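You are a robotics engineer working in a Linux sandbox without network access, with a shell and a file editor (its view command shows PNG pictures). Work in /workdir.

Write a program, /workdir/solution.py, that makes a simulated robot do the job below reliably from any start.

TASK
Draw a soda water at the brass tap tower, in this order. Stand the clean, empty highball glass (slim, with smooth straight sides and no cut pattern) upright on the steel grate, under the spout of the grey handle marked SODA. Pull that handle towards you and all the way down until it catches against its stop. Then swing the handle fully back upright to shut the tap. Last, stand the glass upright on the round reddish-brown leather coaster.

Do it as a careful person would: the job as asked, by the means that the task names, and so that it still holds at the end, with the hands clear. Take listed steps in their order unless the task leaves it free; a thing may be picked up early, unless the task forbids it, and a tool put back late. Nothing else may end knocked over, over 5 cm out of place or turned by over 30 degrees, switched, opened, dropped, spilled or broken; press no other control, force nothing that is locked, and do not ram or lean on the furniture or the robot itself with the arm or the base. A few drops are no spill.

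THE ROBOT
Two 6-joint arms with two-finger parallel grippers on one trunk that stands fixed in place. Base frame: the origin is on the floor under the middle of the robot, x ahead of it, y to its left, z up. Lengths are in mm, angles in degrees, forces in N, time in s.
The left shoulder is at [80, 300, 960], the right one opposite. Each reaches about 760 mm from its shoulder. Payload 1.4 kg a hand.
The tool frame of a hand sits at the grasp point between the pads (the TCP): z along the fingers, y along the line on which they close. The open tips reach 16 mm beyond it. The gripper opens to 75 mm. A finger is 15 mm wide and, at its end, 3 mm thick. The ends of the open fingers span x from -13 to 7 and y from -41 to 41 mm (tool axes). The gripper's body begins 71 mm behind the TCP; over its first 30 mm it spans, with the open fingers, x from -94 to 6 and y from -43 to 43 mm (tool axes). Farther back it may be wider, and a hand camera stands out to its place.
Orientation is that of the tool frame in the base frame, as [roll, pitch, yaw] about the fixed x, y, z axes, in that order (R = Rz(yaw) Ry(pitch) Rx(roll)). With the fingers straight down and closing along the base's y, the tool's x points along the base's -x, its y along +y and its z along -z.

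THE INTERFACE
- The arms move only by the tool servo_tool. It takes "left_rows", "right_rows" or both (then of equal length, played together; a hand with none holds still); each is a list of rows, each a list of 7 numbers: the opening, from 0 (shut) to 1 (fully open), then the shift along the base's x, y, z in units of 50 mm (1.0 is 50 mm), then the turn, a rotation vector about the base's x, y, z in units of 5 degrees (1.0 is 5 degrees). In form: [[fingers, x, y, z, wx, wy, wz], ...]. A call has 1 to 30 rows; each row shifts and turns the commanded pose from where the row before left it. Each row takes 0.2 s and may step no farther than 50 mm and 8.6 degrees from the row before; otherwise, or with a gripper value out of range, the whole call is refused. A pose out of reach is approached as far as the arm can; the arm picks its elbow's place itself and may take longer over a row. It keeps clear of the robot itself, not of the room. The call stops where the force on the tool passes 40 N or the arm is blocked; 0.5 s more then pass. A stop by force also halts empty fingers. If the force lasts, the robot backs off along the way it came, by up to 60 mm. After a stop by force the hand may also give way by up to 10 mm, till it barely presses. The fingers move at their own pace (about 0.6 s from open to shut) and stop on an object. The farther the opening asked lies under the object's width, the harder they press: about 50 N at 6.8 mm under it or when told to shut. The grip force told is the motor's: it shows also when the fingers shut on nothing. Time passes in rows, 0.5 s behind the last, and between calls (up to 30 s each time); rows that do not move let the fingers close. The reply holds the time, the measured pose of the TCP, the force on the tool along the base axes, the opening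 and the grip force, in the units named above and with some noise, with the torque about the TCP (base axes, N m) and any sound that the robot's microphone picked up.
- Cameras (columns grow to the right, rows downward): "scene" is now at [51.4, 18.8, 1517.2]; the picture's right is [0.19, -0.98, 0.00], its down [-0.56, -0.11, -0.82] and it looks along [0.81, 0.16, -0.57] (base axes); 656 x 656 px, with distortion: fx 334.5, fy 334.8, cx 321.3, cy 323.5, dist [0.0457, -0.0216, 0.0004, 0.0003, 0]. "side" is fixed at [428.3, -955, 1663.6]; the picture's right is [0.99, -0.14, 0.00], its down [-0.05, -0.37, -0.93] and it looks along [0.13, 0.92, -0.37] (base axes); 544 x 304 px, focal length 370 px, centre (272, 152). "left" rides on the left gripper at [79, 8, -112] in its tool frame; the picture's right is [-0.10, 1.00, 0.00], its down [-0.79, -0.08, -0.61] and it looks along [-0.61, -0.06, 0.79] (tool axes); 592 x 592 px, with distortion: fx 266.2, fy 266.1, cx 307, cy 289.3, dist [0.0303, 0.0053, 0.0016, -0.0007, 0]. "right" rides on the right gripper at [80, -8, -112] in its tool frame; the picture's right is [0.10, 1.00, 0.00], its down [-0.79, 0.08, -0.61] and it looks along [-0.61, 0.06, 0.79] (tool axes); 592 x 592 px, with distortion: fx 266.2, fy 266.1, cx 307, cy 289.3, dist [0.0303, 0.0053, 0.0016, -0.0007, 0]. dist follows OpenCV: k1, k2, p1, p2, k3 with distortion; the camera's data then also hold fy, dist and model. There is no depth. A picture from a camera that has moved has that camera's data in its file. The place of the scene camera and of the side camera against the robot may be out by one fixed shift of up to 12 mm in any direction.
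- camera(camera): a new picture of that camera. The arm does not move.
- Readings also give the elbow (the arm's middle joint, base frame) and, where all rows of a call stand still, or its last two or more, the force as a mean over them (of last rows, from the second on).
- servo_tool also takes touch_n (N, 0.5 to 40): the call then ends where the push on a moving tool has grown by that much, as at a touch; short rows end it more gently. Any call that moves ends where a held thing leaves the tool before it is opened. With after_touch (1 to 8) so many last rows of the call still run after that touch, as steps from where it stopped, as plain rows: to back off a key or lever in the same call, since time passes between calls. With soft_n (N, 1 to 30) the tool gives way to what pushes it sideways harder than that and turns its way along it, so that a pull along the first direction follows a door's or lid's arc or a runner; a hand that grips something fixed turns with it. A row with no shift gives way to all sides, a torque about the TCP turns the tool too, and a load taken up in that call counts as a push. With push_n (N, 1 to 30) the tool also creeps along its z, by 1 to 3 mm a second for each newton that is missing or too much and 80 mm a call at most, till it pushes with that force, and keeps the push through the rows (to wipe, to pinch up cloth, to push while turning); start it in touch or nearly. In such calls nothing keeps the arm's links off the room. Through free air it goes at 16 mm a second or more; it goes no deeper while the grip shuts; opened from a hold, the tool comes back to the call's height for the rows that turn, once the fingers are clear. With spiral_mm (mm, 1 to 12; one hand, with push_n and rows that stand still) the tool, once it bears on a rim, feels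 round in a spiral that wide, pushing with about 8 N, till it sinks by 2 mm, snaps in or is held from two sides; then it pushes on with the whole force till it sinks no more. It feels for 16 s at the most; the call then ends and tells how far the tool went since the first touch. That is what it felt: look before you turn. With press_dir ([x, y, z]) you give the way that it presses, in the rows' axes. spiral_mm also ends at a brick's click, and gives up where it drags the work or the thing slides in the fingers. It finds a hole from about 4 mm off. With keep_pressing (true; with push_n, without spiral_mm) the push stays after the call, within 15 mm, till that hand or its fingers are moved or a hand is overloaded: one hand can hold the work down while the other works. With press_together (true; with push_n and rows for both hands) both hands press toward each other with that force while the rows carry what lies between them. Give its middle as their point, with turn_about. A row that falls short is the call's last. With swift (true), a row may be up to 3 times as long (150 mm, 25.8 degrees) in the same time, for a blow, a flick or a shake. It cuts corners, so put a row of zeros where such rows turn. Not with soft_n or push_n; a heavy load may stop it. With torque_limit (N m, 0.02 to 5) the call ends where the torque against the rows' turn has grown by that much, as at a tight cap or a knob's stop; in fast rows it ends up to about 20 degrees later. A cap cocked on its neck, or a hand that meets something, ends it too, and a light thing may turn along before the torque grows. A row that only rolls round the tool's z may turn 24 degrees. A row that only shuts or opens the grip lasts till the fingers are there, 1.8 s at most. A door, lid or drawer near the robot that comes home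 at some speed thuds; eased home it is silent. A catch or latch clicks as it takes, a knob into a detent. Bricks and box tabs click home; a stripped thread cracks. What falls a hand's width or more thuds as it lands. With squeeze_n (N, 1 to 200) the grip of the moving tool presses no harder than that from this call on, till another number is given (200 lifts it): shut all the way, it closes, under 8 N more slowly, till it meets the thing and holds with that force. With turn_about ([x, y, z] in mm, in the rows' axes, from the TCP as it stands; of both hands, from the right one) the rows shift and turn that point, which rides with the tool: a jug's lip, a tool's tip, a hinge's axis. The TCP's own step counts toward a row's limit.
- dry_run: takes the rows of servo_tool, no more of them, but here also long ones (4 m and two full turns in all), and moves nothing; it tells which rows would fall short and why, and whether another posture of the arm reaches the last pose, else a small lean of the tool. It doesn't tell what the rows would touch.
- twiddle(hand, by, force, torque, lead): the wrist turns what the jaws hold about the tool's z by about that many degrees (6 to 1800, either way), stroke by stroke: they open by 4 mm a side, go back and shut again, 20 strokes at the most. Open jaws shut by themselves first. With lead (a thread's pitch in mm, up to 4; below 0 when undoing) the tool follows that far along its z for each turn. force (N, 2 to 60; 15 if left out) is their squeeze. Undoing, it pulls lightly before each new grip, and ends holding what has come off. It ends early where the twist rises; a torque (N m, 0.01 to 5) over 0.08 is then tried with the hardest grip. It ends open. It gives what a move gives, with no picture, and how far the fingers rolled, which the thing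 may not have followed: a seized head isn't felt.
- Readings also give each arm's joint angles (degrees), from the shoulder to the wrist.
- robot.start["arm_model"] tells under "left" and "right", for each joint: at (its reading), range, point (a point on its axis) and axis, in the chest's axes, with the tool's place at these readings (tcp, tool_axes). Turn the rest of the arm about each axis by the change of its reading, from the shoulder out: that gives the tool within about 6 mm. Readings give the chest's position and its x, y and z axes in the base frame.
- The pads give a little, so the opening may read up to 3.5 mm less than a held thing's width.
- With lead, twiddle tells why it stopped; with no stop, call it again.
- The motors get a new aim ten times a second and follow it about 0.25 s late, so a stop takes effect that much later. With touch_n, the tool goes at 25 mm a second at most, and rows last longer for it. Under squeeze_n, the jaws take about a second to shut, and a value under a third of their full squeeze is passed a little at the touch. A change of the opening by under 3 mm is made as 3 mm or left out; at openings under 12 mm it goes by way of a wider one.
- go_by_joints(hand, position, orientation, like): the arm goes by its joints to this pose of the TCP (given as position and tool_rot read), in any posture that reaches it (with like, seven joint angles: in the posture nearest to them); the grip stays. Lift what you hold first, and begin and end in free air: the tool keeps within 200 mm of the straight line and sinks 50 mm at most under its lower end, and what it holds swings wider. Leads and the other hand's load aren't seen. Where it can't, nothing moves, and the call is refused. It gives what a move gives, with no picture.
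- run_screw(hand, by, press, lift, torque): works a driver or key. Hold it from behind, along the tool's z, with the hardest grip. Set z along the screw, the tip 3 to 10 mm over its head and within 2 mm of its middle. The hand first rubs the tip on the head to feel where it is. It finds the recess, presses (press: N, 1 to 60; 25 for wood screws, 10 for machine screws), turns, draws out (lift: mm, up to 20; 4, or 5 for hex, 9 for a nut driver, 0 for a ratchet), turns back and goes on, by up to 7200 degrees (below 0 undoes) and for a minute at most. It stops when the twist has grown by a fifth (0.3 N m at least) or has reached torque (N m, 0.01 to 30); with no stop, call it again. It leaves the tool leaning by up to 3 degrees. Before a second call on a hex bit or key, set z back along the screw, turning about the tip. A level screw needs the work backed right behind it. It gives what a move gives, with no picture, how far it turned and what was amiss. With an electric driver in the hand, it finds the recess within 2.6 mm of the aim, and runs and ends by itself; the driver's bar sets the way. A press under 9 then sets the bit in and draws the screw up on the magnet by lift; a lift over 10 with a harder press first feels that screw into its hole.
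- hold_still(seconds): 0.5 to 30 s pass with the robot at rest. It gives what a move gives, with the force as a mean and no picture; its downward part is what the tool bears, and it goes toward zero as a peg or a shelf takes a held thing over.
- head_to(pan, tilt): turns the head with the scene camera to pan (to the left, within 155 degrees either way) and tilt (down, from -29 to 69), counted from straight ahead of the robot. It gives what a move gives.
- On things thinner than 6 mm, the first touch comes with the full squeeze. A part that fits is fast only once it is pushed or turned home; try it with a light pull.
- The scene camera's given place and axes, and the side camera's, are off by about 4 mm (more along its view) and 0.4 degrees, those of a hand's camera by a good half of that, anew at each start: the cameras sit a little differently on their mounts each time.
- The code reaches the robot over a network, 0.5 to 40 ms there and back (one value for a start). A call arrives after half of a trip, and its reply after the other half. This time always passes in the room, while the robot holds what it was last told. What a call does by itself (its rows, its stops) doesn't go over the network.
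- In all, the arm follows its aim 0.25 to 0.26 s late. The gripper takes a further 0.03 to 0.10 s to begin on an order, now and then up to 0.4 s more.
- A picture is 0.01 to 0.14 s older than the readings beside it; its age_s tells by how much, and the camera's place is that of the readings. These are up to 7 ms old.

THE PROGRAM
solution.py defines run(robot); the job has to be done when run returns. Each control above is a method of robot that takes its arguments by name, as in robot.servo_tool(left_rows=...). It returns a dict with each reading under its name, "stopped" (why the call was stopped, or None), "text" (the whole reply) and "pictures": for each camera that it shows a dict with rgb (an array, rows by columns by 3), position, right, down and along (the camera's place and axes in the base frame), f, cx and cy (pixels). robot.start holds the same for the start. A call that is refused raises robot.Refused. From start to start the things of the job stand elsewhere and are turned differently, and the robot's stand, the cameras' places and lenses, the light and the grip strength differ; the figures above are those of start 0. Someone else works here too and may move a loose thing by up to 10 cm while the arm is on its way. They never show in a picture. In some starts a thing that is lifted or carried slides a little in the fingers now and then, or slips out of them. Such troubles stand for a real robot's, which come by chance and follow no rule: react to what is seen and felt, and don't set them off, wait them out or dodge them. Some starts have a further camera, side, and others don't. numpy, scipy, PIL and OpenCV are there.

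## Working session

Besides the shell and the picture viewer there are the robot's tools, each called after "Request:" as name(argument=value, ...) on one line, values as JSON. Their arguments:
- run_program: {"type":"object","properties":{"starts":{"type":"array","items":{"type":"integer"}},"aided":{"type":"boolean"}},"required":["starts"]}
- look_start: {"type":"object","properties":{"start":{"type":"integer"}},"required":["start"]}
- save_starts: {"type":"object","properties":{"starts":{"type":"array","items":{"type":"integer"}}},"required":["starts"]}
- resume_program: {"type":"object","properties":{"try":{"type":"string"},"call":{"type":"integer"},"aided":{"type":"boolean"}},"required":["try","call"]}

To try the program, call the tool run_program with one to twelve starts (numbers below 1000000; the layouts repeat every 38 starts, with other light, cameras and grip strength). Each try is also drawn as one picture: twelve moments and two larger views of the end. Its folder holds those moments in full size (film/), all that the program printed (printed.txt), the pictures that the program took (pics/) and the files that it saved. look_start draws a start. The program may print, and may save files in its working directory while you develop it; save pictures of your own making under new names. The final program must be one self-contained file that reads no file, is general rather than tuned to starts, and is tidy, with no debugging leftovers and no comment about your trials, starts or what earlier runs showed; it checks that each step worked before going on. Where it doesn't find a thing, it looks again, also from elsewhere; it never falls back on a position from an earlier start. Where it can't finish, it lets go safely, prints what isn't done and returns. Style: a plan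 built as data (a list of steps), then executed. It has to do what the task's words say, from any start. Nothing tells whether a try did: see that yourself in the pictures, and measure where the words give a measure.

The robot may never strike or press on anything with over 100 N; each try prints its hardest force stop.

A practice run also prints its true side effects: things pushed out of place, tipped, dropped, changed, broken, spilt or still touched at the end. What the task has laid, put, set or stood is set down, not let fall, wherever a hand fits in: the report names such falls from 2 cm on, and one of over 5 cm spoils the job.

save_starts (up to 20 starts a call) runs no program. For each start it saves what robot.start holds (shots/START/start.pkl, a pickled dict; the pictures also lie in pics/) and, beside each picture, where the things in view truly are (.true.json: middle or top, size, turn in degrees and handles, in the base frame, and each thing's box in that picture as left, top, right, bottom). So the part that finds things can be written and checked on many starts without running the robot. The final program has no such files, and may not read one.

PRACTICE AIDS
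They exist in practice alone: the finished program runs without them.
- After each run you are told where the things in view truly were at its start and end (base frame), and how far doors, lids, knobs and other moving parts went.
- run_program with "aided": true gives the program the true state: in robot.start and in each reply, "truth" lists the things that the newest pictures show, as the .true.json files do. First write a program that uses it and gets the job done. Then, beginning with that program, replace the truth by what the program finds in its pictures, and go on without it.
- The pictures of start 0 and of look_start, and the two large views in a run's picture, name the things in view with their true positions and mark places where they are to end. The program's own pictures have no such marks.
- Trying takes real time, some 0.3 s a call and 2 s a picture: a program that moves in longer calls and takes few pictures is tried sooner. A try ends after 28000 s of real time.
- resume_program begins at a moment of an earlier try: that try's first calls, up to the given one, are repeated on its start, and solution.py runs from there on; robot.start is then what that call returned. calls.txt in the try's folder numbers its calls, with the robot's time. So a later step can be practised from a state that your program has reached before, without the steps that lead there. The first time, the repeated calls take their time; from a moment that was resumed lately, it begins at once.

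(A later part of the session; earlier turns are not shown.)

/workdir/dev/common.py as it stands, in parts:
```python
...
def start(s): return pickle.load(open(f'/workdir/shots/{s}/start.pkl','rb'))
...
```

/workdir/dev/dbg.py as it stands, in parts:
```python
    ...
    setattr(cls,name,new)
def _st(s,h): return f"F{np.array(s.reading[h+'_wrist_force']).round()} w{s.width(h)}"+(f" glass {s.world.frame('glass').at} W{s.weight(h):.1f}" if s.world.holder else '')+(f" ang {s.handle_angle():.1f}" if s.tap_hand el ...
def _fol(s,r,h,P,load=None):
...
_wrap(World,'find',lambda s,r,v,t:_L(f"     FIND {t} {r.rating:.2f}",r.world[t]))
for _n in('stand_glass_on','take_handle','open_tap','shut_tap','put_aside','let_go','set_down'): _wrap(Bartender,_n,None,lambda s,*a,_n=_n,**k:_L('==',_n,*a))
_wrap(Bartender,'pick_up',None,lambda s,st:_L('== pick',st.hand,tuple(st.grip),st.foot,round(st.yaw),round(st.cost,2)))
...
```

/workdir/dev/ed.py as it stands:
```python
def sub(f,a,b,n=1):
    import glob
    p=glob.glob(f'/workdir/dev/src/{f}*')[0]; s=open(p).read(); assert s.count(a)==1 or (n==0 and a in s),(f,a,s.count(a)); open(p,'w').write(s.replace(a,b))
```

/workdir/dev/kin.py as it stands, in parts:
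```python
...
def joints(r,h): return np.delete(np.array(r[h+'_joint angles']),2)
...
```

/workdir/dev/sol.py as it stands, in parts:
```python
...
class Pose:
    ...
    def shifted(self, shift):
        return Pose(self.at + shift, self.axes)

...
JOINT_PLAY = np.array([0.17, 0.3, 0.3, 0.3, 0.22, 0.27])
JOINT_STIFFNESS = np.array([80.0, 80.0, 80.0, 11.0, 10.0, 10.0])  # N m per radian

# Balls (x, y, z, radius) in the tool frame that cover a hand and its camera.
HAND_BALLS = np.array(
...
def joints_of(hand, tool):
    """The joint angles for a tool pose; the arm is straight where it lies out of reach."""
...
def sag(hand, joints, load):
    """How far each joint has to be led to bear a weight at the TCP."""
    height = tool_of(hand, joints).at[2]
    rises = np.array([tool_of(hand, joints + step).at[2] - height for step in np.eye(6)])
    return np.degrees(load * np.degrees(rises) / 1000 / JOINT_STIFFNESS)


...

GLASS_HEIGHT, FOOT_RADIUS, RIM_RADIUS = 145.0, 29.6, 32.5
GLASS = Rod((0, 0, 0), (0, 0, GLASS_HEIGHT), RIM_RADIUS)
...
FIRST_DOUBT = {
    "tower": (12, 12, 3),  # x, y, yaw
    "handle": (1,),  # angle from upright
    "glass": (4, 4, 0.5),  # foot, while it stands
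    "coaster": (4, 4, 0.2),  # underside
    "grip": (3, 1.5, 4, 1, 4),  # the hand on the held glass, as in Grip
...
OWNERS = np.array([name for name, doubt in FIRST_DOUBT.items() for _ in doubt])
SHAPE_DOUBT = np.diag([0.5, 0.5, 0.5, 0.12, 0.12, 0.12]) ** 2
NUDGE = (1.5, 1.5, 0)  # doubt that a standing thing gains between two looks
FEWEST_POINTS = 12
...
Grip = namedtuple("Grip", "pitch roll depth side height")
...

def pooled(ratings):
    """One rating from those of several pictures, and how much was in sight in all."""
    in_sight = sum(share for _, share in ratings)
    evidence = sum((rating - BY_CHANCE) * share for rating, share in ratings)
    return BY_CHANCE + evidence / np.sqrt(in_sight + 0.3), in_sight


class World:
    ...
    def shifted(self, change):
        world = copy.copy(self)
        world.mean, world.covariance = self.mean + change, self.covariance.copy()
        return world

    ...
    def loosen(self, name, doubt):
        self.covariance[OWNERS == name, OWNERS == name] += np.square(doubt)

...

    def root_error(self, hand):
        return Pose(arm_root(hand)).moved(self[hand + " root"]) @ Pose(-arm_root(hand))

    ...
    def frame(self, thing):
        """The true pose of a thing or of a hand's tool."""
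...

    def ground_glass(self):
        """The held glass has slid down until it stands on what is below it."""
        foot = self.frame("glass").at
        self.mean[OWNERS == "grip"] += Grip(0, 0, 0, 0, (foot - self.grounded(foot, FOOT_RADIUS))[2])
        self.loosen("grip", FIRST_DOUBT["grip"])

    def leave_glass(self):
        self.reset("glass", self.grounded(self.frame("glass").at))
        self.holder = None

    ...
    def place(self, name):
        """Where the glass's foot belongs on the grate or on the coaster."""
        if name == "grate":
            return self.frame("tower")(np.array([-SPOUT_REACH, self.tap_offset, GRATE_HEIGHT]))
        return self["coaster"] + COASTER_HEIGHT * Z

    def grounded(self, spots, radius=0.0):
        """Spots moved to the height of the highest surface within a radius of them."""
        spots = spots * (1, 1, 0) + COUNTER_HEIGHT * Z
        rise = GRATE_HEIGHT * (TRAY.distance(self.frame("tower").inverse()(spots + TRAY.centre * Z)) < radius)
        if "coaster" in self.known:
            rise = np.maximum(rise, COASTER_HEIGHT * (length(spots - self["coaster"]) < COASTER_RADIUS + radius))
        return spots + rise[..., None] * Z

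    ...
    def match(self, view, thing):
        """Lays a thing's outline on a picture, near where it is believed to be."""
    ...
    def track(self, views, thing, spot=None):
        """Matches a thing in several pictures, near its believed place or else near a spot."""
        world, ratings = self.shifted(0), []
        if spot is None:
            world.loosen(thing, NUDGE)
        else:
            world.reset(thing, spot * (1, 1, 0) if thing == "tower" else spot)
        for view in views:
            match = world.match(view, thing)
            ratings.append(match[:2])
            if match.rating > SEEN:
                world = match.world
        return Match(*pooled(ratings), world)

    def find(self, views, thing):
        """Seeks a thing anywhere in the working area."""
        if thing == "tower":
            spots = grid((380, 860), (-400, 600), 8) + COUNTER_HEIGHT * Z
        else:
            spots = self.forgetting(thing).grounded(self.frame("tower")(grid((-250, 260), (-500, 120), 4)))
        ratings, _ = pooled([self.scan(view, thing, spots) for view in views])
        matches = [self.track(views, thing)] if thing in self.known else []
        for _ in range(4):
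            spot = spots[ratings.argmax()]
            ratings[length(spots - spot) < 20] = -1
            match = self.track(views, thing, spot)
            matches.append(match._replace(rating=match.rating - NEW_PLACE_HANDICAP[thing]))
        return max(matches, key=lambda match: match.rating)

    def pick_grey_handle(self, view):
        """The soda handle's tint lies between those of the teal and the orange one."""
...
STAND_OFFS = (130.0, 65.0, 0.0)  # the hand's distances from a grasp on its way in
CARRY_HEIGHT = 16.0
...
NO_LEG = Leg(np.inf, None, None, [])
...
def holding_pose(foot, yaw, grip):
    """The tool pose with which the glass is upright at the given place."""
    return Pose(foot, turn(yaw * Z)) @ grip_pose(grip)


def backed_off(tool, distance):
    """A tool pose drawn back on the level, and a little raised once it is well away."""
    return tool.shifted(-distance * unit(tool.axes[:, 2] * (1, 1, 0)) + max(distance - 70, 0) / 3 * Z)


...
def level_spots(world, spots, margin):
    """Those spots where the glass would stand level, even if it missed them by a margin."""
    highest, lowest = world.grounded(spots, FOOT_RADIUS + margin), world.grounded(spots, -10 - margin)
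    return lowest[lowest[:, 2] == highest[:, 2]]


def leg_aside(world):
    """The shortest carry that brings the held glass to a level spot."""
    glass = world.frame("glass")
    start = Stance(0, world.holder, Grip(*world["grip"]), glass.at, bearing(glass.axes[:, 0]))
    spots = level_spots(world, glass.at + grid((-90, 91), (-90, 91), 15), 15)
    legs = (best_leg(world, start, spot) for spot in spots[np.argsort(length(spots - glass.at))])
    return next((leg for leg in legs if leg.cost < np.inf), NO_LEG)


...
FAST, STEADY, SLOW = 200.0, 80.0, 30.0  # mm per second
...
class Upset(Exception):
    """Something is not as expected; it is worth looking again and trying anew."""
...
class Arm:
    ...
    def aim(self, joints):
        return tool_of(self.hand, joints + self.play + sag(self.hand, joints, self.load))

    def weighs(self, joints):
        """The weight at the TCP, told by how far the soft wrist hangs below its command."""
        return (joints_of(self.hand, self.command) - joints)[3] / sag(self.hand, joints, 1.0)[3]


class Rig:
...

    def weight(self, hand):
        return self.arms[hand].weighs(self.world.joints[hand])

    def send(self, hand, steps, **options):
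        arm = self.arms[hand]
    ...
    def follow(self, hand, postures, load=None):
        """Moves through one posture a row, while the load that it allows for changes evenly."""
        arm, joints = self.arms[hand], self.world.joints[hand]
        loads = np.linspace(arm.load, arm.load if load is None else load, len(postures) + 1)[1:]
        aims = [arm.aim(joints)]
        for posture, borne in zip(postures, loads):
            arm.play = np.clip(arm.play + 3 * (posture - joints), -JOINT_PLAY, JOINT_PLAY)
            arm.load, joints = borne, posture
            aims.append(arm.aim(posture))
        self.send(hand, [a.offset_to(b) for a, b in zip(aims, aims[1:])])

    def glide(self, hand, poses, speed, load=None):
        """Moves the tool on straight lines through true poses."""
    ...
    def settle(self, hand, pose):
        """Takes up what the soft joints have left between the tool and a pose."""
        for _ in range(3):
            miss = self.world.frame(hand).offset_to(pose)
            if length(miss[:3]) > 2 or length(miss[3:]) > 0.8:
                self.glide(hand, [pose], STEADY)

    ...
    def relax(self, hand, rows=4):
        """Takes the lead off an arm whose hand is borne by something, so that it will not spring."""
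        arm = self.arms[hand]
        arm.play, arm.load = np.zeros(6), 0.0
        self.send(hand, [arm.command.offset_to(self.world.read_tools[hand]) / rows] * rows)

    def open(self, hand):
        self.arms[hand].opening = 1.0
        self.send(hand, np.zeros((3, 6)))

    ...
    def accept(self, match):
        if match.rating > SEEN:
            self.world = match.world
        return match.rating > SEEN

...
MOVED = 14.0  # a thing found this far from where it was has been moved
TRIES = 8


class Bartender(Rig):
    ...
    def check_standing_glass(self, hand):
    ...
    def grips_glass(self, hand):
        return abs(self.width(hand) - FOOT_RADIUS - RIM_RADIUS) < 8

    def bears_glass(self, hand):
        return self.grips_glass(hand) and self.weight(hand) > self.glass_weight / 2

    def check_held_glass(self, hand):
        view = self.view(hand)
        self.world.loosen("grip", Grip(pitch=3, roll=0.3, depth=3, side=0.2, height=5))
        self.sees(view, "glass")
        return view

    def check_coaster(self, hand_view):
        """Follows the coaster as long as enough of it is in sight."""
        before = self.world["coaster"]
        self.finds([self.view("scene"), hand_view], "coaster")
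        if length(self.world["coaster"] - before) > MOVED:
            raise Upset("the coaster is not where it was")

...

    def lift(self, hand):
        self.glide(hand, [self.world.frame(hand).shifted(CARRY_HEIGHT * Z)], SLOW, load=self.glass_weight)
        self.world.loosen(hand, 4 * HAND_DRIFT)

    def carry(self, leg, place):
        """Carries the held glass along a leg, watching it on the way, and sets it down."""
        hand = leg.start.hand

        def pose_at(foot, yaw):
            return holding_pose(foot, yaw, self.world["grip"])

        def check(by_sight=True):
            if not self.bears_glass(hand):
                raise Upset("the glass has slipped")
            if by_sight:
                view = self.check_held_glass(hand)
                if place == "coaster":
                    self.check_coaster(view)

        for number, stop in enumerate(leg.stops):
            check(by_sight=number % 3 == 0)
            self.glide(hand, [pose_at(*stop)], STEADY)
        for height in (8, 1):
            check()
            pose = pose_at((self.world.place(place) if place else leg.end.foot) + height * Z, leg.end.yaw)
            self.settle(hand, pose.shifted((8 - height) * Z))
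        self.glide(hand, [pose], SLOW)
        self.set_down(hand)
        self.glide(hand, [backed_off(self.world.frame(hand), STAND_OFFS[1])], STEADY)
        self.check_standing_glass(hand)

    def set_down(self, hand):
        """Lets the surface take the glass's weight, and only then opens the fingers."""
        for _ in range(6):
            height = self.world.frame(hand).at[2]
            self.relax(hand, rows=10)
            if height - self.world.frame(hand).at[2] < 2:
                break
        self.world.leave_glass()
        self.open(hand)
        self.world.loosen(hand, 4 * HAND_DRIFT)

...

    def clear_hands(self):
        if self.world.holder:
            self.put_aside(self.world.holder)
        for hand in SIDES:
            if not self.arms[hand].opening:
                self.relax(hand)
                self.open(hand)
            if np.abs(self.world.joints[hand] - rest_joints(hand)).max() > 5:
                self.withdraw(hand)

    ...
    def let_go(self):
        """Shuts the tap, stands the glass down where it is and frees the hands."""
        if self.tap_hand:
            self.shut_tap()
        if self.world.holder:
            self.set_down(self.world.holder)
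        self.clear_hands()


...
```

```bash
cd /workdir/dev; cat > /tmp/e2.py <<'EOF'
import sys; sys.path.insert(0,'/workdir/dev')
from ed import sub
sub('3','145.0, 29.6, 32.5','145.0, 30.6, 32.7')
sub('2','''# N m per radian
''','''# N m per radian
UNREAD_SAG = 0.1  # the links bend by this share of the joints' sag, which the readings do not show
''')
sub('5','NUDGE = (1.5, 1.5, 0)  # doubt that a standing thing gains between two looks','NUDGE = {"glass": (1.5, 1.5, 0), "coaster": (0.3, 0.3, 0)}  # doubt gained between two looks')
sub('5','world.loosen(thing, NUDGE)','world.loosen(thing, NUDGE[thing])')
sub('5','''    def root_error(self''','''    def add_load(self, hand, weight):
        self.mean[OWNERS == hand + " joints"] -= UNREAD_SAG * sag(hand, self.joints[hand], weight)

    def root_error(self''')
sub('5','''    def ground_glass(self):
        """The held glass has slid down until it stands on what is below it."""
        foot = self.frame("glass").at
        self.mean[OWNERS == "grip"] += Grip(0, 0, 0, 0, (foot - self.grounded(foot, FOOT_RADIUS))[2])
        self.loosen("grip", FIRST_DOUBT["grip"])
''','''    def with_glass_down(self):
        """The same world, but with the held glass slid down onto what lies below it."""
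        foot = self.frame("glass").at
        world = self.shifted(0)
        world.mean[OWNERS == "grip"] += Grip(0, 0, 0, 0, (foot - self.grounded(foot, FOOT_RADIUS))[2])
        return world
''')
sub('7','''
    def weighs(self, joints):
        """The weight at the TCP, told by how far the soft wrist hangs below its command."""
        return (joints_of(self.hand, self.command) - joints)[3] / sag(self.hand, joints, 1.0)[3]
''','')
sub('7','''    def weight(self, hand):
        return self.arms[hand].weighs(self.world.joints[hand])

''','')
sub('7','''        aims = [arm.aim(joints)]
''','''        self.world.add_load(hand, loads[-1] - arm.load)
        aims = [arm.aim(joints)]
''')
sub('7','''        arm.play, arm.load = np.zeros(6), 0.0
        self.send''','''        self.world.add_load(hand, -arm.load)
        arm.play, arm.load = np.zeros(6), 0.0
        self.send''')
s=open('/workdir/dev/src/8_job.py').read()
a=s.index('    def bears_glass'); b=s.index('    def check_coaster')
s=s[:a]+'''    def check_held_glass(self, hand, first_grip):
        view = self.view(hand)
        self.world.loosen("grip", Grip(pitch=3, roll=0.3, depth=3, side=0.2, height=5))
        self.accept(best_of(world.match(view, "glass") for world in (self.world, self.world.with_glass_down())))
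        if np.any(np.abs(self.world["grip"] - first_grip) > SLID) or not self.grips_glass(hand):
            raise Upset("the glass has slid in the fingers")
        return view

'''+s[b:]
a=s.index('    def lift(self'); b=s.index('    def clear_hands')
s=s[:a]+'''    def lift(self, hand):
        self.bear(hand, self.world.frame(hand).shifted(CARRY_HEIGHT * Z), SLOW)

    def bear(self, hand, pose, speed):
        """Moves the held glass. An arm that ends far too high has lost its weight."""
        self.glide(hand, [pose], speed, load=self.glass_weight)
        if self.world.frame(hand).at[2] - pose.at[2] > SPRUNG or not self.grips_glass(hand):
            raise Upset("the glass has slipped")

    def carry(self, leg, place=None):
        """Carries the held glass along a leg, watching it on the way, and sets it down."""
        hand, first_grip = leg.start.hand, self.world["grip"]

        def pose_at(foot, yaw):
            return holding_pose(foot, yaw, self.world["grip"])

        def look():
            view = self.check_held_glass(hand, first_grip)
            if place == "coaster":
                self.check_coaster(view)

        for number, stop in enumerate(leg.stops):
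            if number % 3 == 0:
                look()
            self.bear(hand, pose_at(*stop), STEADY)
        for height in (10, 6):
            look()
            pose = pose_at(self.world.place(place) if place else leg.end.foot, leg.end.yaw)
            self.settle(hand, pose.shifted(height * Z))
        self.glide(hand, [pose], SLOW)
        self.rest_glass(hand)
        self.release_glass(hand)
        self.glide(hand, [backed_off(self.world.frame(hand), STAND_OFFS[1])], STEADY)
        self.check_standing_glass(hand)

    def rest_glass(self, hand):
        """Lets the arm sink until the surface has taken the glass's weight."""
        for _ in range(6):
            height = self.world.frame(hand).at[2]
            self.relax(hand, rows=10)
            if height - self.world.frame(hand).at[2] < 2:
                break

    def release_glass(self, hand):
        self.world.leave_glass()
        self.open(hand)

    def put_aside(self, hand):
        """Ends a carry that has gone wrong: leaves the glass on the nearest level spot."""
        self.rest_glass(hand)
        self.world = self.world.with_glass_down()
        leg = leg_aside(self.world)
        if leg.stops and self.grips_glass(hand):
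            self.lift(hand)
            self.carry(leg)
        else:
            self.release_glass(hand)

'''+s[b:]
s=s.replace('''            height = self.world.frame(hand).at[2]
            self.relax(hand, rows=10)
            if height - self.world.frame(hand).at[2] < 2:''','''            height = self.world.read_tools[hand].at[2]
            self.relax(hand, rows=10)
            if height - self.world.read_tools[hand].at[2] < 2:''')
s=s.replace('''            self.set_down(self.world.holder)
''','''            self.rest_glass(self.world.holder)
            self.world.leave_glass()
''')
s=s.replace('TRIES = 8\n','''SPRUNG = 11.0  # an arm that ends this far above its aim no longer bears the glass
SLID = Grip(pitch=9, roll=9, depth=12, side=9, height=13)  # a change of grip that calls for a new one
TRIES = 10
''')
open('/workdir/dev/src/8_job.py','w').write(s)
sub('6','''    """The shortest carry that brings the held glass to a level spot."""
    glass = world.frame("glass")
''','''    """The shortest carry that takes the held glass off an edge, if it stands on one."""
    glass = world.frame("glass")
    if len(level_spots(world, glass.at[None], 5)):
        return NO_LEG
''')
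sub('5','''def pooled(''','''def best_of(matches):
    return max(matches, key=lambda match: match.rating)


def pooled(''')
sub('5','''        return max(matches, key=lambda match: match.rating)

    def pick''','''        return best_of(matches)

    def pick''')
s=open('/workdir/dev/dbg.py').read()
s=s.replace(" W{s.weight(h):.1f}","").replace("'set_down')","'rest_glass')")
open('/workdir/dev/dbg.py','w').write(s)
EOF
python /tmp/e2.py && ./build.sh dbg && python -m pyflakes sol.py; python -c "import sol"
```

```text
python3.13: No module named pyflakes
```

Request:
run_program(starts=[101,87,102,103,104,105,106,107,108,109], aided=true)

```text
start 101: the program ran to its end; ended at 232 s after 173 calls; force stops 0; side effects: none; picture: runs/014_start101/film.png
truly, at the start (base frame, mm): highball glass middle [532.0, 193.0, 1023.0], turned 73.0 degrees; soda tap stand top [510.0, 320.0, 962.0], turned -90.0 degrees; soda tap middle [580.0, 320.0, 1324.0], turned to 0.0 degrees (shut 0.0, open 40.0); coaster middle [597.0, -14.0, 952.0], turned 115.0 degrees; glass washer power switch middle [345.0, -350.0, 854.0], turned to 36.0 degrees (shut 0.0, open 36.0); napkin bundle middle [518.0, -437.0, 1040.0], turned 70.0 degrees; whisky bottle middle [490.0, -604.0, 1077.0], turned 78.0 degrees; glass washer wash key middle [354.0, -680.0, 855.0], slid to -0.0 (shut 0.0, open 3.0); water glass middle [550.0, -449.0, 1003.0], turned 90.0 degrees; tab marker middle [395.0, -748.0, 970.0], turned 90.0 degrees; bottle cap middle [490.0, -604.0, 1197.0], turned 78.0 degrees; whisky bottle middle [497.0, -705.0, 1076.0], turned 80.0 degrees; star pick middle [385.0, -794.0, 1010.0], turned 90.0 degrees; glass washer drain key middle [354.0,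 -760.0, 855.0], slid to -0.0 (shut 0.0, open 3.0); shot glass middle [385.0, -813.0, 980.0], turned 90.0 degrees; bottle cap middle [497.0, -705.0, 1184.0], turned 80.0 degrees
truly, at the end (base frame, mm): highball glass middle [599.0, -15.0, 1026.0], turned 42.0 degrees; soda tap stand top [510.0, 320.0, 962.0], turned -90.0 degrees; soda tap middle [580.0, 320.0, 1324.0], turned to 0.1 degrees (shut 0.0, open 40.0); coaster middle [597.0, -14.0, 952.0], turned 115.0 degrees; napkin bundle middle [518.0, -437.0, 1040.0], turned 70.0 degrees; glass washer power switch middle [345.0, -350.0, 854.0], turned to 36.0 degrees (shut 0.0, open 36.0); water glass middle [550.0, -449.0, 1003.0], turned 90.0 degrees; tonic tap middle [580.0, 450.0, 1324.0], turned to 0.0 degrees (shut 0.0, open 40.0); bottle cap middle [490.0, -604.0, 1197.0], turned 78.0 degrees; whisky bottle middle [490.0, -604.0, 1077.0], turned 78.0 degrees; used rocks glass middle [646.0, -261.0, 994.0], turned 114.0 degrees; used shot glass middle [634.0, -194.0, 980.0], turned 127.0 degrees; used straw middle [682.0, -459.0, 1075.0], turned 90.0 degrees; pale ale tap middle [580.0, 580.0, 1324.0], turned to 0.0 degrees (shut 0.0, open 40.0); bottle cap middle [497.0, -705.0, 1184.0], turned 80.0 degrees
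truly, parts that move: soda tap turns from 0 (shut) to 40 (open) degrees: 0 at the start, 0 to 40 on the way, 0.1 at the end; glass washer power switch turns from 0 (shut) to 36 (open) degrees: 36 at the start, 36 to 36 on the way, 36 at the end; glass washer wash key slides from 0 (shut) to 3 (open) mm: -0 at the start, -0 to -0 on the way, -0 at the end; glass washer drain key slides from 0 (shut) to 3 (open) mm: -0 at the start, -0 to -0 on the way, -0 at the end; tonic tap turns from 0 (shut) to 40 (open) degrees: 0 at the start, 0 to 0 on the way, 0 at the end; pale ale tap turns from 0 (shut) to 40 (open) degrees: 0 at the start, 0 to 0 on the way, 0 at the end
The soda water stands on the coaster.

start 87: the program ran to its end; ended at 195 s after 139 calls; force stops 0; side effects: none; picture: runs/014_start87/film.png
truly, at the start (base frame, mm): highball glass middle [496.0, -52.0, 1023.0], turned 155.0 degrees; soda tap stand top [560.0, 170.0, 962.0], turned -90.0 degrees; soda tap middle [630.0, 170.0, 1324.0], turned to 0.0 degrees (shut 0.0, open 40.0); coaster middle [618.0, -24.0, 952.0], turned -112.0 degrees; glass washer power switch middle [395.0, -500.0, 854.0], turned to 36.0 degrees (shut 0.0, open 36.0); napkin bundle middle [568.0, -587.0, 1040.0], turned 70.0 degrees; soda bottle middle [220.0, 620.0, 900.0], turned 90.0 degrees; rinser star middle [510.0, 630.0, 975.0], slid to -0.0 (shut 0.0, open 8.0); water glass middle [600.0, -599.0, 1003.0], turned 90.0 degrees; whisky bottle middle [540.0, -754.0, 1077.0], turned 78.0 degrees; tonic tap middle [630.0, 300.0, 1324.0], turned to 0.0 degrees (shut 0.0, open 40.0); glass washer wash key middle [404.0, -830.0, 855.0], slid to -0.0 (shut 0.0, open 3.0)
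truly, at the end (base frame, mm): highball glass middle [618.0, -26.0, 1026.0], turned 163.0 degrees; soda tap stand top [560.0, 170.0, 962.0], turned -90.0 degrees; soda tap middle [630.0, 170.0, 1324.0], turned to 0.0 degrees (shut 0.0, open 40.0); coaster middle [618.0, -24.0, 952.0], turned -112.0 degrees; tonic tap middle [630.0, 300.0, 1324.0], turned to 0.0 degrees (shut 0.0, open 40.0); pale ale tap middle [630.0, 430.0, 1324.0], turned to 0.0 degrees (shut 0.0, open 40.0); glass washer power switch middle [395.0, -500.0, 854.0], turned to 36.0 degrees (shut 0.0, open 36.0); napkin bundle middle [568.0, -587.0, 1040.0], turned 70.0 degrees; soda bottle middle [220.0, 620.0, 900.0], turned 90.0 degrees; used shot glass middle [684.0, -344.0, 980.0], turned 127.0 degrees
truly, parts that move: soda tap turns from 0 (shut) to 40 (open) degrees: 0 at the start, 0 to 40 on the way, 0 at the end; glass washer power switch turns from 0 (shut) to 36 (open) degrees: 36 at the start, 36 to 36 on the way, 36 at the end; rinser star slides from 0 (shut) to 8 (open) mm: -0 at the start, -0 to -0 on the way, -0 at the end; tonic tap turns from 0 (shut) to 40 (open) degrees: 0 at the start, 0 to 0 on the way, 0 at the end; glass washer wash key slides from 0 (shut) to 3 (open) mm: -0 at the start, -0 to -0 on the way, -0 at the end; pale ale tap turns from 0 (shut) to 40 (open) degrees: 0 at the start, 0 to 0 on the way, 0 at the end
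The soda water stands on the coaster.

start 102: the program ran to its end; ended at 228 s after 159 calls; force stops 0; side effects: none; picture: runs/014_start102/film.png
truly, at the start (base frame, mm): highball glass middle [470.0, -101.0, 1023.0], turned 171.0 degrees; soda tap stand top [560.0, 120.0, 962.0], turned -90.0 degrees; soda tap middle [630.0, 120.0, 1324.0], turned to 0.0 degrees (shut 0.0, open 40.0); coaster middle [715.0, -10.0, 952.0], turned 3.0 degrees; glass washer power switch middle [395.0, -550.0, 854.0], turned to 36.0 degrees (shut 0.0, open 36.0); soda bottle middle [220.0, 570.0, 900.0], turned 90.0 degrees; rinser star middle [510.0, 580.0, 975.0], slid to -0.0 (shut 0.0, open 8.0); napkin bundle middle [568.0, -637.0, 1040.0], turned 70.0 degrees; water glass middle [600.0, -649.0, 1003.0], turned 90.0 degrees; tonic tap middle [630.0, 250.0, 1324.0], turned to 0.0 degrees (shut 0.0, open 40.0); pale ale tap middle [630.0, 380.0, 1324.0], turned to 0.0 degrees (shut 0.0, open 40.0)
truly, at the end (base frame, mm): highball glass middle [712.0, -10.0, 1026.0], turned 171.0 degrees; soda tap stand top [560.0, 120.0, 962.0], turned -90.0 degrees; soda tap middle [630.0, 120.0, 1324.0], turned to -0.0 degrees (shut 0.0, open 40.0); coaster middle [715.0, -10.0, 952.0], turned 3.0 degrees; tonic tap middle [630.0, 250.0, 1324.0], turned to 0.0 degrees (shut 0.0, open 40.0); pale ale tap middle [630.0, 380.0, 1324.0], turned to 0.0 degrees (shut 0.0, open 40.0); rinser star middle [510.0, 580.0, 975.0], slid to -0.0 (shut 0.0, open 8.0); soda bottle middle [220.0, 570.0, 900.0], turned 90.0 degrees; glass washer power switch middle [395.0, -550.0, 854.0], turned to 36.0 degrees (shut 0.0, open 36.0)
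truly, parts that move: soda tap turns from 0 (shut) to 40 (open) degrees: 0 at the start, 0 to 40 on the way, -0 at the end; glass washer power switch turns from 0 (shut) to 36 (open) degrees: 36 at the start, 36 to 36 on the way, 36 at the end; rinser star slides from 0 (shut) to 8 (open) mm: -0 at the start, -0 to -0 on the way, -0 at the end; tonic tap turns from 0 (shut) to 40 (open) degrees: 0 at the start, 0 to 0 on the way, 0 at the end; pale ale tap turns from 0 (shut) to 40 (open) degrees: 0 at the start, 0 to 0 on the way, 0 at the end
Trying again: the glass has slipped.
The soda water stands on the coaster.

start 103: the program ran to its end; ended at 237 s after 167 calls; force stops 0; side effects: none; picture: runs/014_start103/film.png
truly, at the start (base frame, mm): highball glass middle [564.0, -103.0, 1023.0], turned 113.0 degrees; soda tap stand top [510.0, 120.0, 962.0], turned -90.0 degrees; soda tap middle [580.0, 120.0, 1324.0], turned to 0.0 degrees (shut 0.0, open 40.0); coaster middle [551.0, -237.0, 952.0], turned -100.0 degrees; glass washer power switch middle [345.0, -550.0, 854.0], turned to 36.0 degrees (shut 0.0, open 36.0); rinser star middle [460.0, 580.0, 975.0], slid to -0.0 (shut 0.0, open 8.0); napkin bundle middle [518.0, -637.0, 1040.0], turned 70.0 degrees; soda bottle middle [170.0, 570.0, 900.0], turned 90.0 degrees; water glass middle [550.0, -649.0, 1003.0], turned 90.0 degrees; tonic tap middle [580.0, 250.0, 1324.0], turned to 0.0 degrees (shut 0.0, open 40.0); pale ale tap middle [580.0, 380.0, 1324.0], turned to 0.0 degrees (shut 0.0, open 40.0); used shot glass middle [634.0, -394.0, 980.0], turned 127.0 degrees; used rocks glass middle [646.0, -461.0, 994.0], turned 114.0 degrees; whisky bottle middle [490.0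, -804.0, 1077.0], turned 78.0 degrees
truly, at the end (base frame, mm): highball glass middle [548.0, -239.0, 1026.0], turned 103.0 degrees; soda tap stand top [510.0, 120.0, 962.0], turned -90.0 degrees; soda tap middle [580.0, 120.0, 1324.0], turned to -0.0 degrees (shut 0.0, open 40.0); coaster middle [551.0, -237.0, 952.0], turned -100.0 degrees; tonic tap middle [580.0, 250.0, 1324.0], turned to 0.0 degrees (shut 0.0, open 40.0); pale ale tap middle [580.0, 380.0, 1324.0], turned to 0.0 degrees (shut 0.0, open 40.0); used shot glass middle [634.0, -394.0, 980.0], turned 127.0 degrees; glass washer power switch middle [345.0, -550.0, 854.0], turned to 36.0 degrees (shut 0.0, open 36.0); napkin bundle middle [518.0, -637.0, 1040.0], turned 70.0 degrees; used rocks glass middle [646.0, -461.0, 994.0], turned 114.0 degrees; soda bottle middle [170.0, 570.0, 900.0], turned 90.0 degrees
truly, parts that move: soda tap turns from 0 (shut) to 40 (open) degrees: 0 at the start, 0 to 40 on the way, -0 at the end; glass washer power switch turns from 0 (shut) to 36 (open) degrees: 36 at the start, 36 to 36 on the way, 36 at the end; rinser star slides from 0 (shut) to 8 (open) mm: -0 at the start, -0 to -0 on the way, -0 at the end; tonic tap turns from 0 (shut) to 40 (open) degrees: 0 at the start, 0 to 0 on the way, 0 at the end; pale ale tap turns from 0 (shut) to 40 (open) degrees: 0 at the start, 0 to 0 on the way, 0 at the end
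Trying again: the glass has slid in the fingers.
The soda water stands on the coaster.

start 104: the program ran to its end; ended at 203 s after 143 calls; force stops 0; side effects: none; picture: runs/014_start104/film.png
truly, at the start (base frame, mm): highball glass middle [463.0, -62.0, 1023.0], turned -159.0 degrees; soda tap stand top [560.0, 170.0, 962.0], turned -90.0 degrees; soda tap middle [630.0, 170.0, 1324.0], turned to 0.0 degrees (shut 0.0, open 40.0); coaster middle [729.0, 37.0, 952.0], turned 27.0 degrees; glass washer power switch middle [395.0, -500.0, 854.0], turned to 36.0 degrees (shut 0.0, open 36.0); napkin bundle middle [568.0, -587.0, 1040.0], turned 70.0 degrees; soda bottle middle [220.0, 620.0, 900.0], turned 90.0 degrees; water glass middle [600.0, -599.0, 1003.0], turned 90.0 degrees; rinser star middle [510.0, 630.0, 975.0], slid to -0.0 (shut 0.0, open 8.0); whisky bottle middle [540.0, -754.0, 1077.0], turned 78.0 degrees; glass washer wash key middle [404.0, -830.0, 855.0], slid to -0.0 (shut 0.0, open 3.0); tonic tap middle [630.0, 300.0, 1324.0], turned to 0.0 degrees (shut 0.0, open 40.0)
truly, at the end (base frame, mm): highball glass middle [730.0, 37.0, 1026.0], turned -115.0 degrees; soda tap stand top [560.0, 170.0, 962.0], turned -90.0 degrees; soda tap middle [630.0, 170.0, 1324.0], turned to 0.0 degrees (shut 0.0, open 40.0); coaster middle [729.0, 37.0, 952.0], turned 27.0 degrees; tonic tap middle [630.0, 300.0, 1324.0], turned to 0.0 degrees (shut 0.0, open 40.0); pale ale tap middle [630.0, 430.0, 1324.0], turned to 0.0 degrees (shut 0.0, open 40.0); glass washer power switch middle [395.0, -500.0, 854.0], turned to 36.0 degrees (shut 0.0, open 36.0); napkin bundle middle [568.0, -587.0, 1040.0], turned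 70.0 degrees; used shot glass middle [684.0, -344.0, 980.0], turned 127.0 degrees; rinser star middle [510.0, 630.0, 975.0], slid to -0.0 (shut 0.0, open 8.0)
truly, parts that move: soda tap turns from 0 (shut) to 40 (open) degrees: 0 at the start, 0 to 40 on the way, 0 at the end; glass washer power switch turns from 0 (shut) to 36 (open) degrees: 36 at the start, 36 to 36 on the way, 36 at the end; rinser star slides from 0 (shut) to 8 (open) mm: -0 at the start, -0 to -0 on the way, -0 at the end; glass washer wash key slides from 0 (shut) to 3 (open) mm: -0 at the start, -0 to -0 on the way, -0 at the end; tonic tap turns from 0 (shut) to 40 (open) degrees: 0 at the start, 0 to 0 on the way, 0 at the end; pale ale tap turns from 0 (shut) to 40 (open) degrees: 0 at the start, 0 to 0 on the way, 0 at the end
The soda water stands on the coaster.

start 105: the program crashed; ended at 53 s after 35 calls; force stops 0; side effects: tap high is still touched; picture: runs/014_start105/film.png
truly, at the start (base frame, mm): highball glass middle [633.0, 30.0, 1023.0], turned -110.0 degrees; soda tap stand top [560.0, 170.0, 962.0], turned -90.0 degrees; soda tap middle [630.0, 170.0, 1324.0], turned to 0.0 degrees (shut 0.0, open 40.0); coaster middle [650.0, -165.0, 952.0], turned 147.0 degrees; glass washer power switch middle [395.0, -500.0, 854.0], turned to 36.0 degrees (shut 0.0, open 36.0); napkin bundle middle [568.0, -587.0, 1040.0], turned 70.0 degrees; soda bottle middle [220.0, 620.0, 900.0], turned 90.0 degrees; water glass middle [600.0, -599.0, 1003.0], turned 90.0 degrees; rinser star middle [510.0, 630.0, 975.0], slid to -0.0 (shut 0.0, open 8.0); whisky bottle middle [540.0, -754.0, 1077.0], turned 78.0 degrees; tonic tap middle [630.0, 300.0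, 1324.0], turned to 0.0 degrees (shut 0.0, open 40.0); glass washer wash key middle [404.0, -830.0, 855.0], slid to -0.0 (shut 0.0, open 3.0)
truly, at the end (base frame, mm): highball glass middle [606.0, 68.0, 1049.0], turned -107.0 degrees; soda tap stand top [560.0, 170.0, 962.0], turned -90.0 degrees; soda tap middle [630.0, 170.0, 1324.0], turned to 0.0 degrees (shut 0.0, open 40.0); coaster middle [650.0, -165.0, 952.0], turned 147.0 degrees; tonic tap middle [630.0, 300.0, 1324.0], turned to 0.0 degrees (shut 0.0, open 40.0); pale ale tap middle [630.0, 430.0, 1324.0], turned to 0.0 degrees (shut 0.0, open 40.0); rinser star middle [510.0, 630.0, 975.0], slid to -0.0 (shut 0.0, open 8.0); used shot glass middle [684.0, -344.0, 980.0], turned 127.0 degrees; soda bottle middle [220.0, 620.0, 900.0], turned 90.0 degrees; brandy bottle middle [1060.0, 120.0, 1075.0], turned 88.0 degrees
truly, parts that move: soda tap turns from 0 (shut) to 40 (open) degrees: 0 at the start, 0 to 0 on the way, 0 at the end; glass washer power switch turns from 0 (shut) to 36 (open) degrees: 36 at the start, 36 to 36 on the way, 36 at the end; rinser star slides from 0 (shut) to 8 (open) mm: -0 at the start, -0 to -0 on the way, -0 at the end; tonic tap turns from 0 (shut) to 40 (open) degrees: 0 at the start, 0 to 0 on the way, 0 at the end; glass washer wash key slides from 0 (shut) to 3 (open) mm: -0 at the start, -0 to -0 on the way, -0 at the end; pale ale tap turns from 0 (shut) to 40 (open) degrees: 0 at the start, 0 to 0 on the way, 0 at the end
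Trying again: the glass has slipped.
Traceback (most recent call last):
  File "solution.py", line 1396, in run
    try: _run(_Robot(robot))
         ~~~~^^^^^^^^^^^^^^^
  File "solution.py", line 1325, in run
    step.action(bartender, *step.arguments)
    ~~~~~~~~~~~^^^^^^^^^^^^^^^^^^^^^^^^^^^^
  File "solution.py", line 1366, in new
    r=old(self,*a,**k); after and after(self,r,*a,**k); return r
  File "solution.py", line 1112, in stand_glass_on
    self.clear_hands()
    ~~~~~~~~~~~~~~~~^^
  File "solution.py", line 1204, in clear_hands
    self.put_aside(self.world.holder)
    ~~~~~~~~~~~~~~^^^^^^^^^^^^^^^^^^^
  File "solution.py", line 1366, in new
    r=old(self,*a,**k); after and after(self,r,*a,**k); return r
  File "solution.py", line 1198, in put_aside
    self.carry(leg)
    ~~~~~~~~~~^^^^^
  File "solution.py", line 1365, in new
    if before: before(self,*a,**k)
               ~~~~~~^^^^^^^^^^^^^
TypeError: <lambda>() missing 1 required positional argument: 'p'

start 106: the program ran to its end; ended at 312 s after 210 calls; force stops 0; side effects: none; picture: runs/014_start106/film.png
truly, at the start (base frame, mm): highball glass middle [611.0, -43.0, 1023.0], turned -178.0 degrees; soda tap stand top [510.0, 120.0, 962.0], turned -90.0 degrees; soda tap middle [580.0, 120.0, 1324.0], turned to 0.0 degrees (shut 0.0, open 40.0); coaster middle [638.0, -183.0, 952.0], turned 84.0 degrees; glass washer power switch middle [345.0, -550.0, 854.0], turned to 36.0 degrees (shut 0.0, open 36.0); rinser star middle [460.0, 580.0, 975.0], slid to -0.0 (shut 0.0, open 8.0); napkin bundle middle [518.0, -637.0, 1040.0], turned 70.0 degrees; soda bottle middle [170.0, 570.0, 900.0], turned 90.0 degrees; water glass middle [550.0, -649.0, 1003.0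], turned 90.0 degrees; tonic tap middle [580.0, 250.0, 1324.0], turned to 0.0 degrees (shut 0.0, open 40.0); used shot glass middle [634.0, -394.0, 980.0], turned 127.0 degrees; pale ale tap middle [580.0, 380.0, 1324.0], turned to 0.0 degrees (shut 0.0, open 40.0); used rocks glass middle [646.0, -461.0, 994.0], turned 114.0 degrees; whisky bottle middle [490.0, -804.0, 1077.0], turned 78.0 degrees
truly, at the end (base frame, mm): highball glass middle [641.0, -180.0, 1026.0], turned 155.0 degrees; soda tap stand top [510.0, 120.0, 962.0], turned -90.0 degrees; soda tap middle [580.0, 120.0, 1324.0], turned to -0.0 degrees (shut 0.0, open 40.0); coaster middle [638.0, -183.0, 952.0], turned 84.0 degrees; tonic tap middle [580.0, 250.0, 1324.0], turned to 0.0 degrees (shut 0.0, open 40.0); pale ale tap middle [580.0, 380.0, 1324.0], turned to 0.0 degrees (shut 0.0, open 40.0); rinser star middle [460.0, 580.0, 975.0], slid to -0.0 (shut 0.0, open 8.0); used shot glass middle [634.0, -394.0, 980.0], turned 127.0 degrees; glass washer power switch middle [345.0, -550.0, 854.0], turned to 36.0 degrees (shut 0.0, open 36.0); soda bottle middle [170.0, 570.0, 900.0], turned 90.0 degrees; used rocks glass middle [646.0, -461.0, 994.0], turned 114.0 degrees
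truly, parts that move: soda tap turns from 0 (shut) to 40 (open) degrees: 0 at the start, 0 to 40 on the way, -0 at the end; glass washer power switch turns from 0 (shut) to 36 (open) degrees: 36 at the start, 36 to 36 on the way, 36 at the end; rinser star slides from 0 (shut) to 8 (open) mm: -0 at the start, -0 to -0 on the way, -0 at the end; tonic tap turns from 0 (shut) to 40 (open) degrees: 0 at the start, 0 to 0 on the way, 0 at the end; pale ale tap turns from 0 (shut) to 40 (open) degrees: 0 at the start, 0 to 0 on the way, 0 at the end
Trying again: the glass has slid in the fingers.
Trying again: the glass has slid in the fingers.
Trying again: the glass has slid in the fingers.
The soda water stands on the coaster.

start 107: the program ran to its end; ended at 196 s after 144 calls; force stops 0; side effects: none; picture: runs/014_start107/film.png
truly, at the start (base frame, mm): highball glass middle [672.0, -79.0, 1023.0], turned 79.0 degrees; soda tap stand top [560.0, 120.0, 962.0], turned -90.0 degrees; soda tap middle [630.0, 120.0, 1324.0], turned to 0.0 degrees (shut 0.0, open 40.0); coaster middle [541.0, -178.0, 952.0], turned -31.0 degrees; glass washer power switch middle [395.0, -550.0, 854.0], turned to 36.0 degrees (shut 0.0, open 36.0); soda bottle middle [220.0, 570.0, 900.0], turned 90.0 degrees; rinser star middle [510.0, 580.0, 975.0], slid to -0.0 (shut 0.0, open 8.0); napkin bundle middle [568.0, -637.0, 1040.0], turned 70.0 degrees; water glass middle [600.0, -649.0, 1003.0], turned 90.0 degrees; tonic tap middle [630.0, 250.0, 1324.0], turned to 0.0 degrees (shut 0.0, open 40.0); pale ale tap middle [630.0, 380.0, 1324.0], turned to 0.0 degrees (shut 0.0, open 40.0)
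truly, at the end (base frame, mm): highball glass middle [547.0, -174.0, 1026.0], turned 73.0 degrees; soda tap stand top [560.0, 120.0, 962.0], turned -90.0 degrees; soda tap middle [630.0, 120.0, 1324.0], turned to 0.0 degrees (shut 0.0, open 40.0); coaster middle [541.0, -178.0, 952.0], turned -31.0 degrees; tonic tap middle [630.0, 250.0, 1324.0], turned to 0.0 degrees (shut 0.0, open 40.0); pale ale tap middle [630.0, 380.0, 1324.0], turned to 0.0 degrees (shut 0.0, open 40.0); rinser star middle [510.0, 580.0, 975.0], slid to -0.0 (shut 0.0, open 8.0); soda bottle middle [220.0, 570.0, 900.0], turned 90.0 degrees; glass washer power switch middle [395.0, -550.0, 854.0], turned to 36.0 degrees (shut 0.0, open 36.0); napkin bundle middle [568.0, -637.0, 1040.0], turned 70.0 degrees; used shot glass middle [684.0, -394.0, 980.0], turned 127.0 degrees
truly, parts that move: soda tap turns from 0 (shut) to 40 (open) degrees: 0 at the start, 0 to 40 on the way, 0 at the end; glass washer power switch turns from 0 (shut) to 36 (open) degrees: 36 at the start, 36 to 36 on the way, 36 at the end; rinser star slides from 0 (shut) to 8 (open) mm: -0 at the start, -0 to -0 on the way, -0 at the end; tonic tap turns from 0 (shut) to 40 (open) degrees: 0 at the start, 0 to 0 on the way, 0 at the end; pale ale tap turns from 0 (shut) to 40 (open) degrees: 0 at the start, 0 to 0 on the way, 0 at the end
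The soda water stands on the coaster.

start 108: the program ran to its end; ended at 193 s after 135 calls; force stops 0; side effects: none; picture: runs/014_start108/film.png
truly, at the start (base frame, mm): highball glass middle [463.0, -123.0, 1023.0], turned -170.0 degrees; soda tap stand top [510.0, 70.0, 962.0], turned -90.0 degrees; soda tap middle [580.0, 70.0, 1324.0], turned to 0.0 degrees (shut 0.0, open 40.0); coaster middle [698.0, -111.0, 952.0], turned 120.0 degrees; glass washer power switch middle [345.0, -600.0, 854.0], turned to 36.0 degrees (shut 0.0, open 36.0); rinser star middle [460.0, 530.0, 975.0], slid to -0.0 (shut 0.0, open 8.0); soda bottle middle [170.0, 520.0, 900.0], turned 90.0 degrees; napkin bundle middle [518.0, -687.0, 1040.0], turned 70.0 degrees; water glass middle [550.0, -699.0, 1003.0], turned 90.0 degrees; pale ale tap middle [580.0, 330.0, 1324.0], turned to 0.0 degrees (shut 0.0, open 40.0); used shot glass middle [634.0, -444.0, 980.0], turned 127.0 degrees; tonic tap middle [580.0, 200.0, 1324.0], turned to 0.0 degrees (shut 0.0, open 40.0); used rocks glass middle [646.0, -511.0, 994.0], turned 114.0 degrees
truly, at the end (base frame, mm): highball glass middle [692.0, -112.0, 1026.0], turned -178.0 degrees; soda tap stand top [510.0, 70.0, 962.0], turned -90.0 degrees; soda tap middle [580.0, 70.0, 1324.0], turned to -0.0 degrees (shut 0.0, open 40.0); coaster middle [698.0, -111.0, 952.0], turned 120.0 degrees; pale ale tap middle [580.0, 330.0, 1324.0], turned to 0.0 degrees (shut 0.0, open 40.0); tonic tap middle [580.0, 200.0, 1324.0], turned to 0.0 degrees (shut 0.0, open 40.0); rinser star middle [460.0, 530.0, 975.0], slid to -0.0 (shut 0.0, open 8.0); soda bottle middle [170.0, 520.0, 900.0], turned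 90.0 degrees; used shot glass middle [634.0, -444.0, 980.0], turned 127.0 degrees; used rocks glass middle [646.0, -511.0, 994.0], turned 114.0 degrees
truly, parts that move: soda tap turns from 0 (shut) to 40 (open) degrees: 0 at the start, 0 to 40 on the way, -0 at the end; glass washer power switch turns from 0 (shut) to 36 (open) degrees: 36 at the start, 36 to 36 on the way, 36 at the end; rinser star slides from 0 (shut) to 8 (open) mm: -0 at the start, -0 to -0 on the way, -0 at the end; pale ale tap turns from 0 (shut) to 40 (open) degrees: 0 at the start, 0 to 0 on the way, 0 at the end; tonic tap turns from 0 (shut) to 40 (open) degrees: 0 at the start, 0 to 0 on the way, 0 at the end
The soda water stands on the coaster.

start 109: the program ran to its end; ended at 209 s after 150 calls; force stops 0; side effects: none; picture: runs/014_start109/film.png
truly, at the start (base frame, mm): highball glass middle [485.0, -146.0, 1023.0], turned -27.0 degrees; soda tap stand top [510.0, 120.0, 962.0], turned -90.0 degrees; soda tap middle [580.0, 120.0, 1324.0], turned to 0.0 degrees (shut 0.0, open 40.0); coaster middle [675.0, -150.0, 952.0], turned 26.0 degrees; glass washer power switch middle [345.0, -550.0, 854.0], turned to 36.0 degrees (shut 0.0, open 36.0); rinser star middle [460.0, 580.0, 975.0], slid to -0.0 (shut 0.0, open 8.0); napkin bundle middle [518.0, -637.0, 1040.0], turned 70.0 degrees; soda bottle middle [170.0, 570.0, 900.0], turned 90.0 degrees; water glass middle [550.0, -649.0, 1003.0], turned 90.0 degrees; tonic tap middle [580.0, 250.0, 1324.0], turned to 0.0 degrees (shut 0.0, open 40.0); pale ale tap middle [580.0, 380.0, 1324.0], turned to 0.0 degrees (shut 0.0, open 40.0); used shot glass middle [634.0, -394.0, 980.0], turned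 127.0 degrees; used rocks glass middle [646.0, -461.0, 994.0], turned 114.0 degrees; whisky bottle middle [490.0, -804.0, 1077.0], turned 78.0 degrees
truly, at the end (base frame, mm): highball glass middle [674.0, -150.0, 1026.0], turned -31.0 degrees; soda tap stand top [510.0, 120.0, 962.0], turned -90.0 degrees; soda tap middle [580.0, 120.0, 1324.0], turned to -0.0 degrees (shut 0.0, open 40.0); coaster middle [675.0, -150.0, 952.0], turned 26.0 degrees; tonic tap middle [580.0, 250.0, 1324.0], turned to 0.0 degrees (shut 0.0, open 40.0); pale ale tap middle [580.0, 380.0, 1324.0], turned to 0.0 degrees (shut 0.0, open 40.0); rinser star middle [460.0, 580.0, 975.0], slid to -0.0 (shut 0.0, open 8.0); used shot glass middle [634.0, -394.0, 980.0], turned 127.0 degrees; napkin bundle middle [518.0, -637.0, 1040.0], turned 70.0 degrees; soda bottle middle [170.0, 570.0, 900.0], turned 90.0 degrees; used rocks glass middle [646.0, -461.0, 994.0], turned 114.0 degrees
truly, parts that move: soda tap turns from 0 (shut) to 40 (open) degrees: 0 at the start, 0 to 40 on the way, -0 at the end; glass washer power switch turns from 0 (shut) to 36 (open) degrees: 36 at the start, 36 to 36 on the way, 36 at the end; rinser star slides from 0 (shut) to 8 (open) mm: -0 at the start, -0 to -0 on the way, -0 at the end; tonic tap turns from 0 (shut) to 40 (open) degrees: 0 at the start, 0 to 0 on the way, 0 at the end; pale ale tap turns from 0 (shut) to 40 (open) degrees: 0 at the start, 0 to 0 on the way, 0 at the end
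The soda water stands on the coaster.
```

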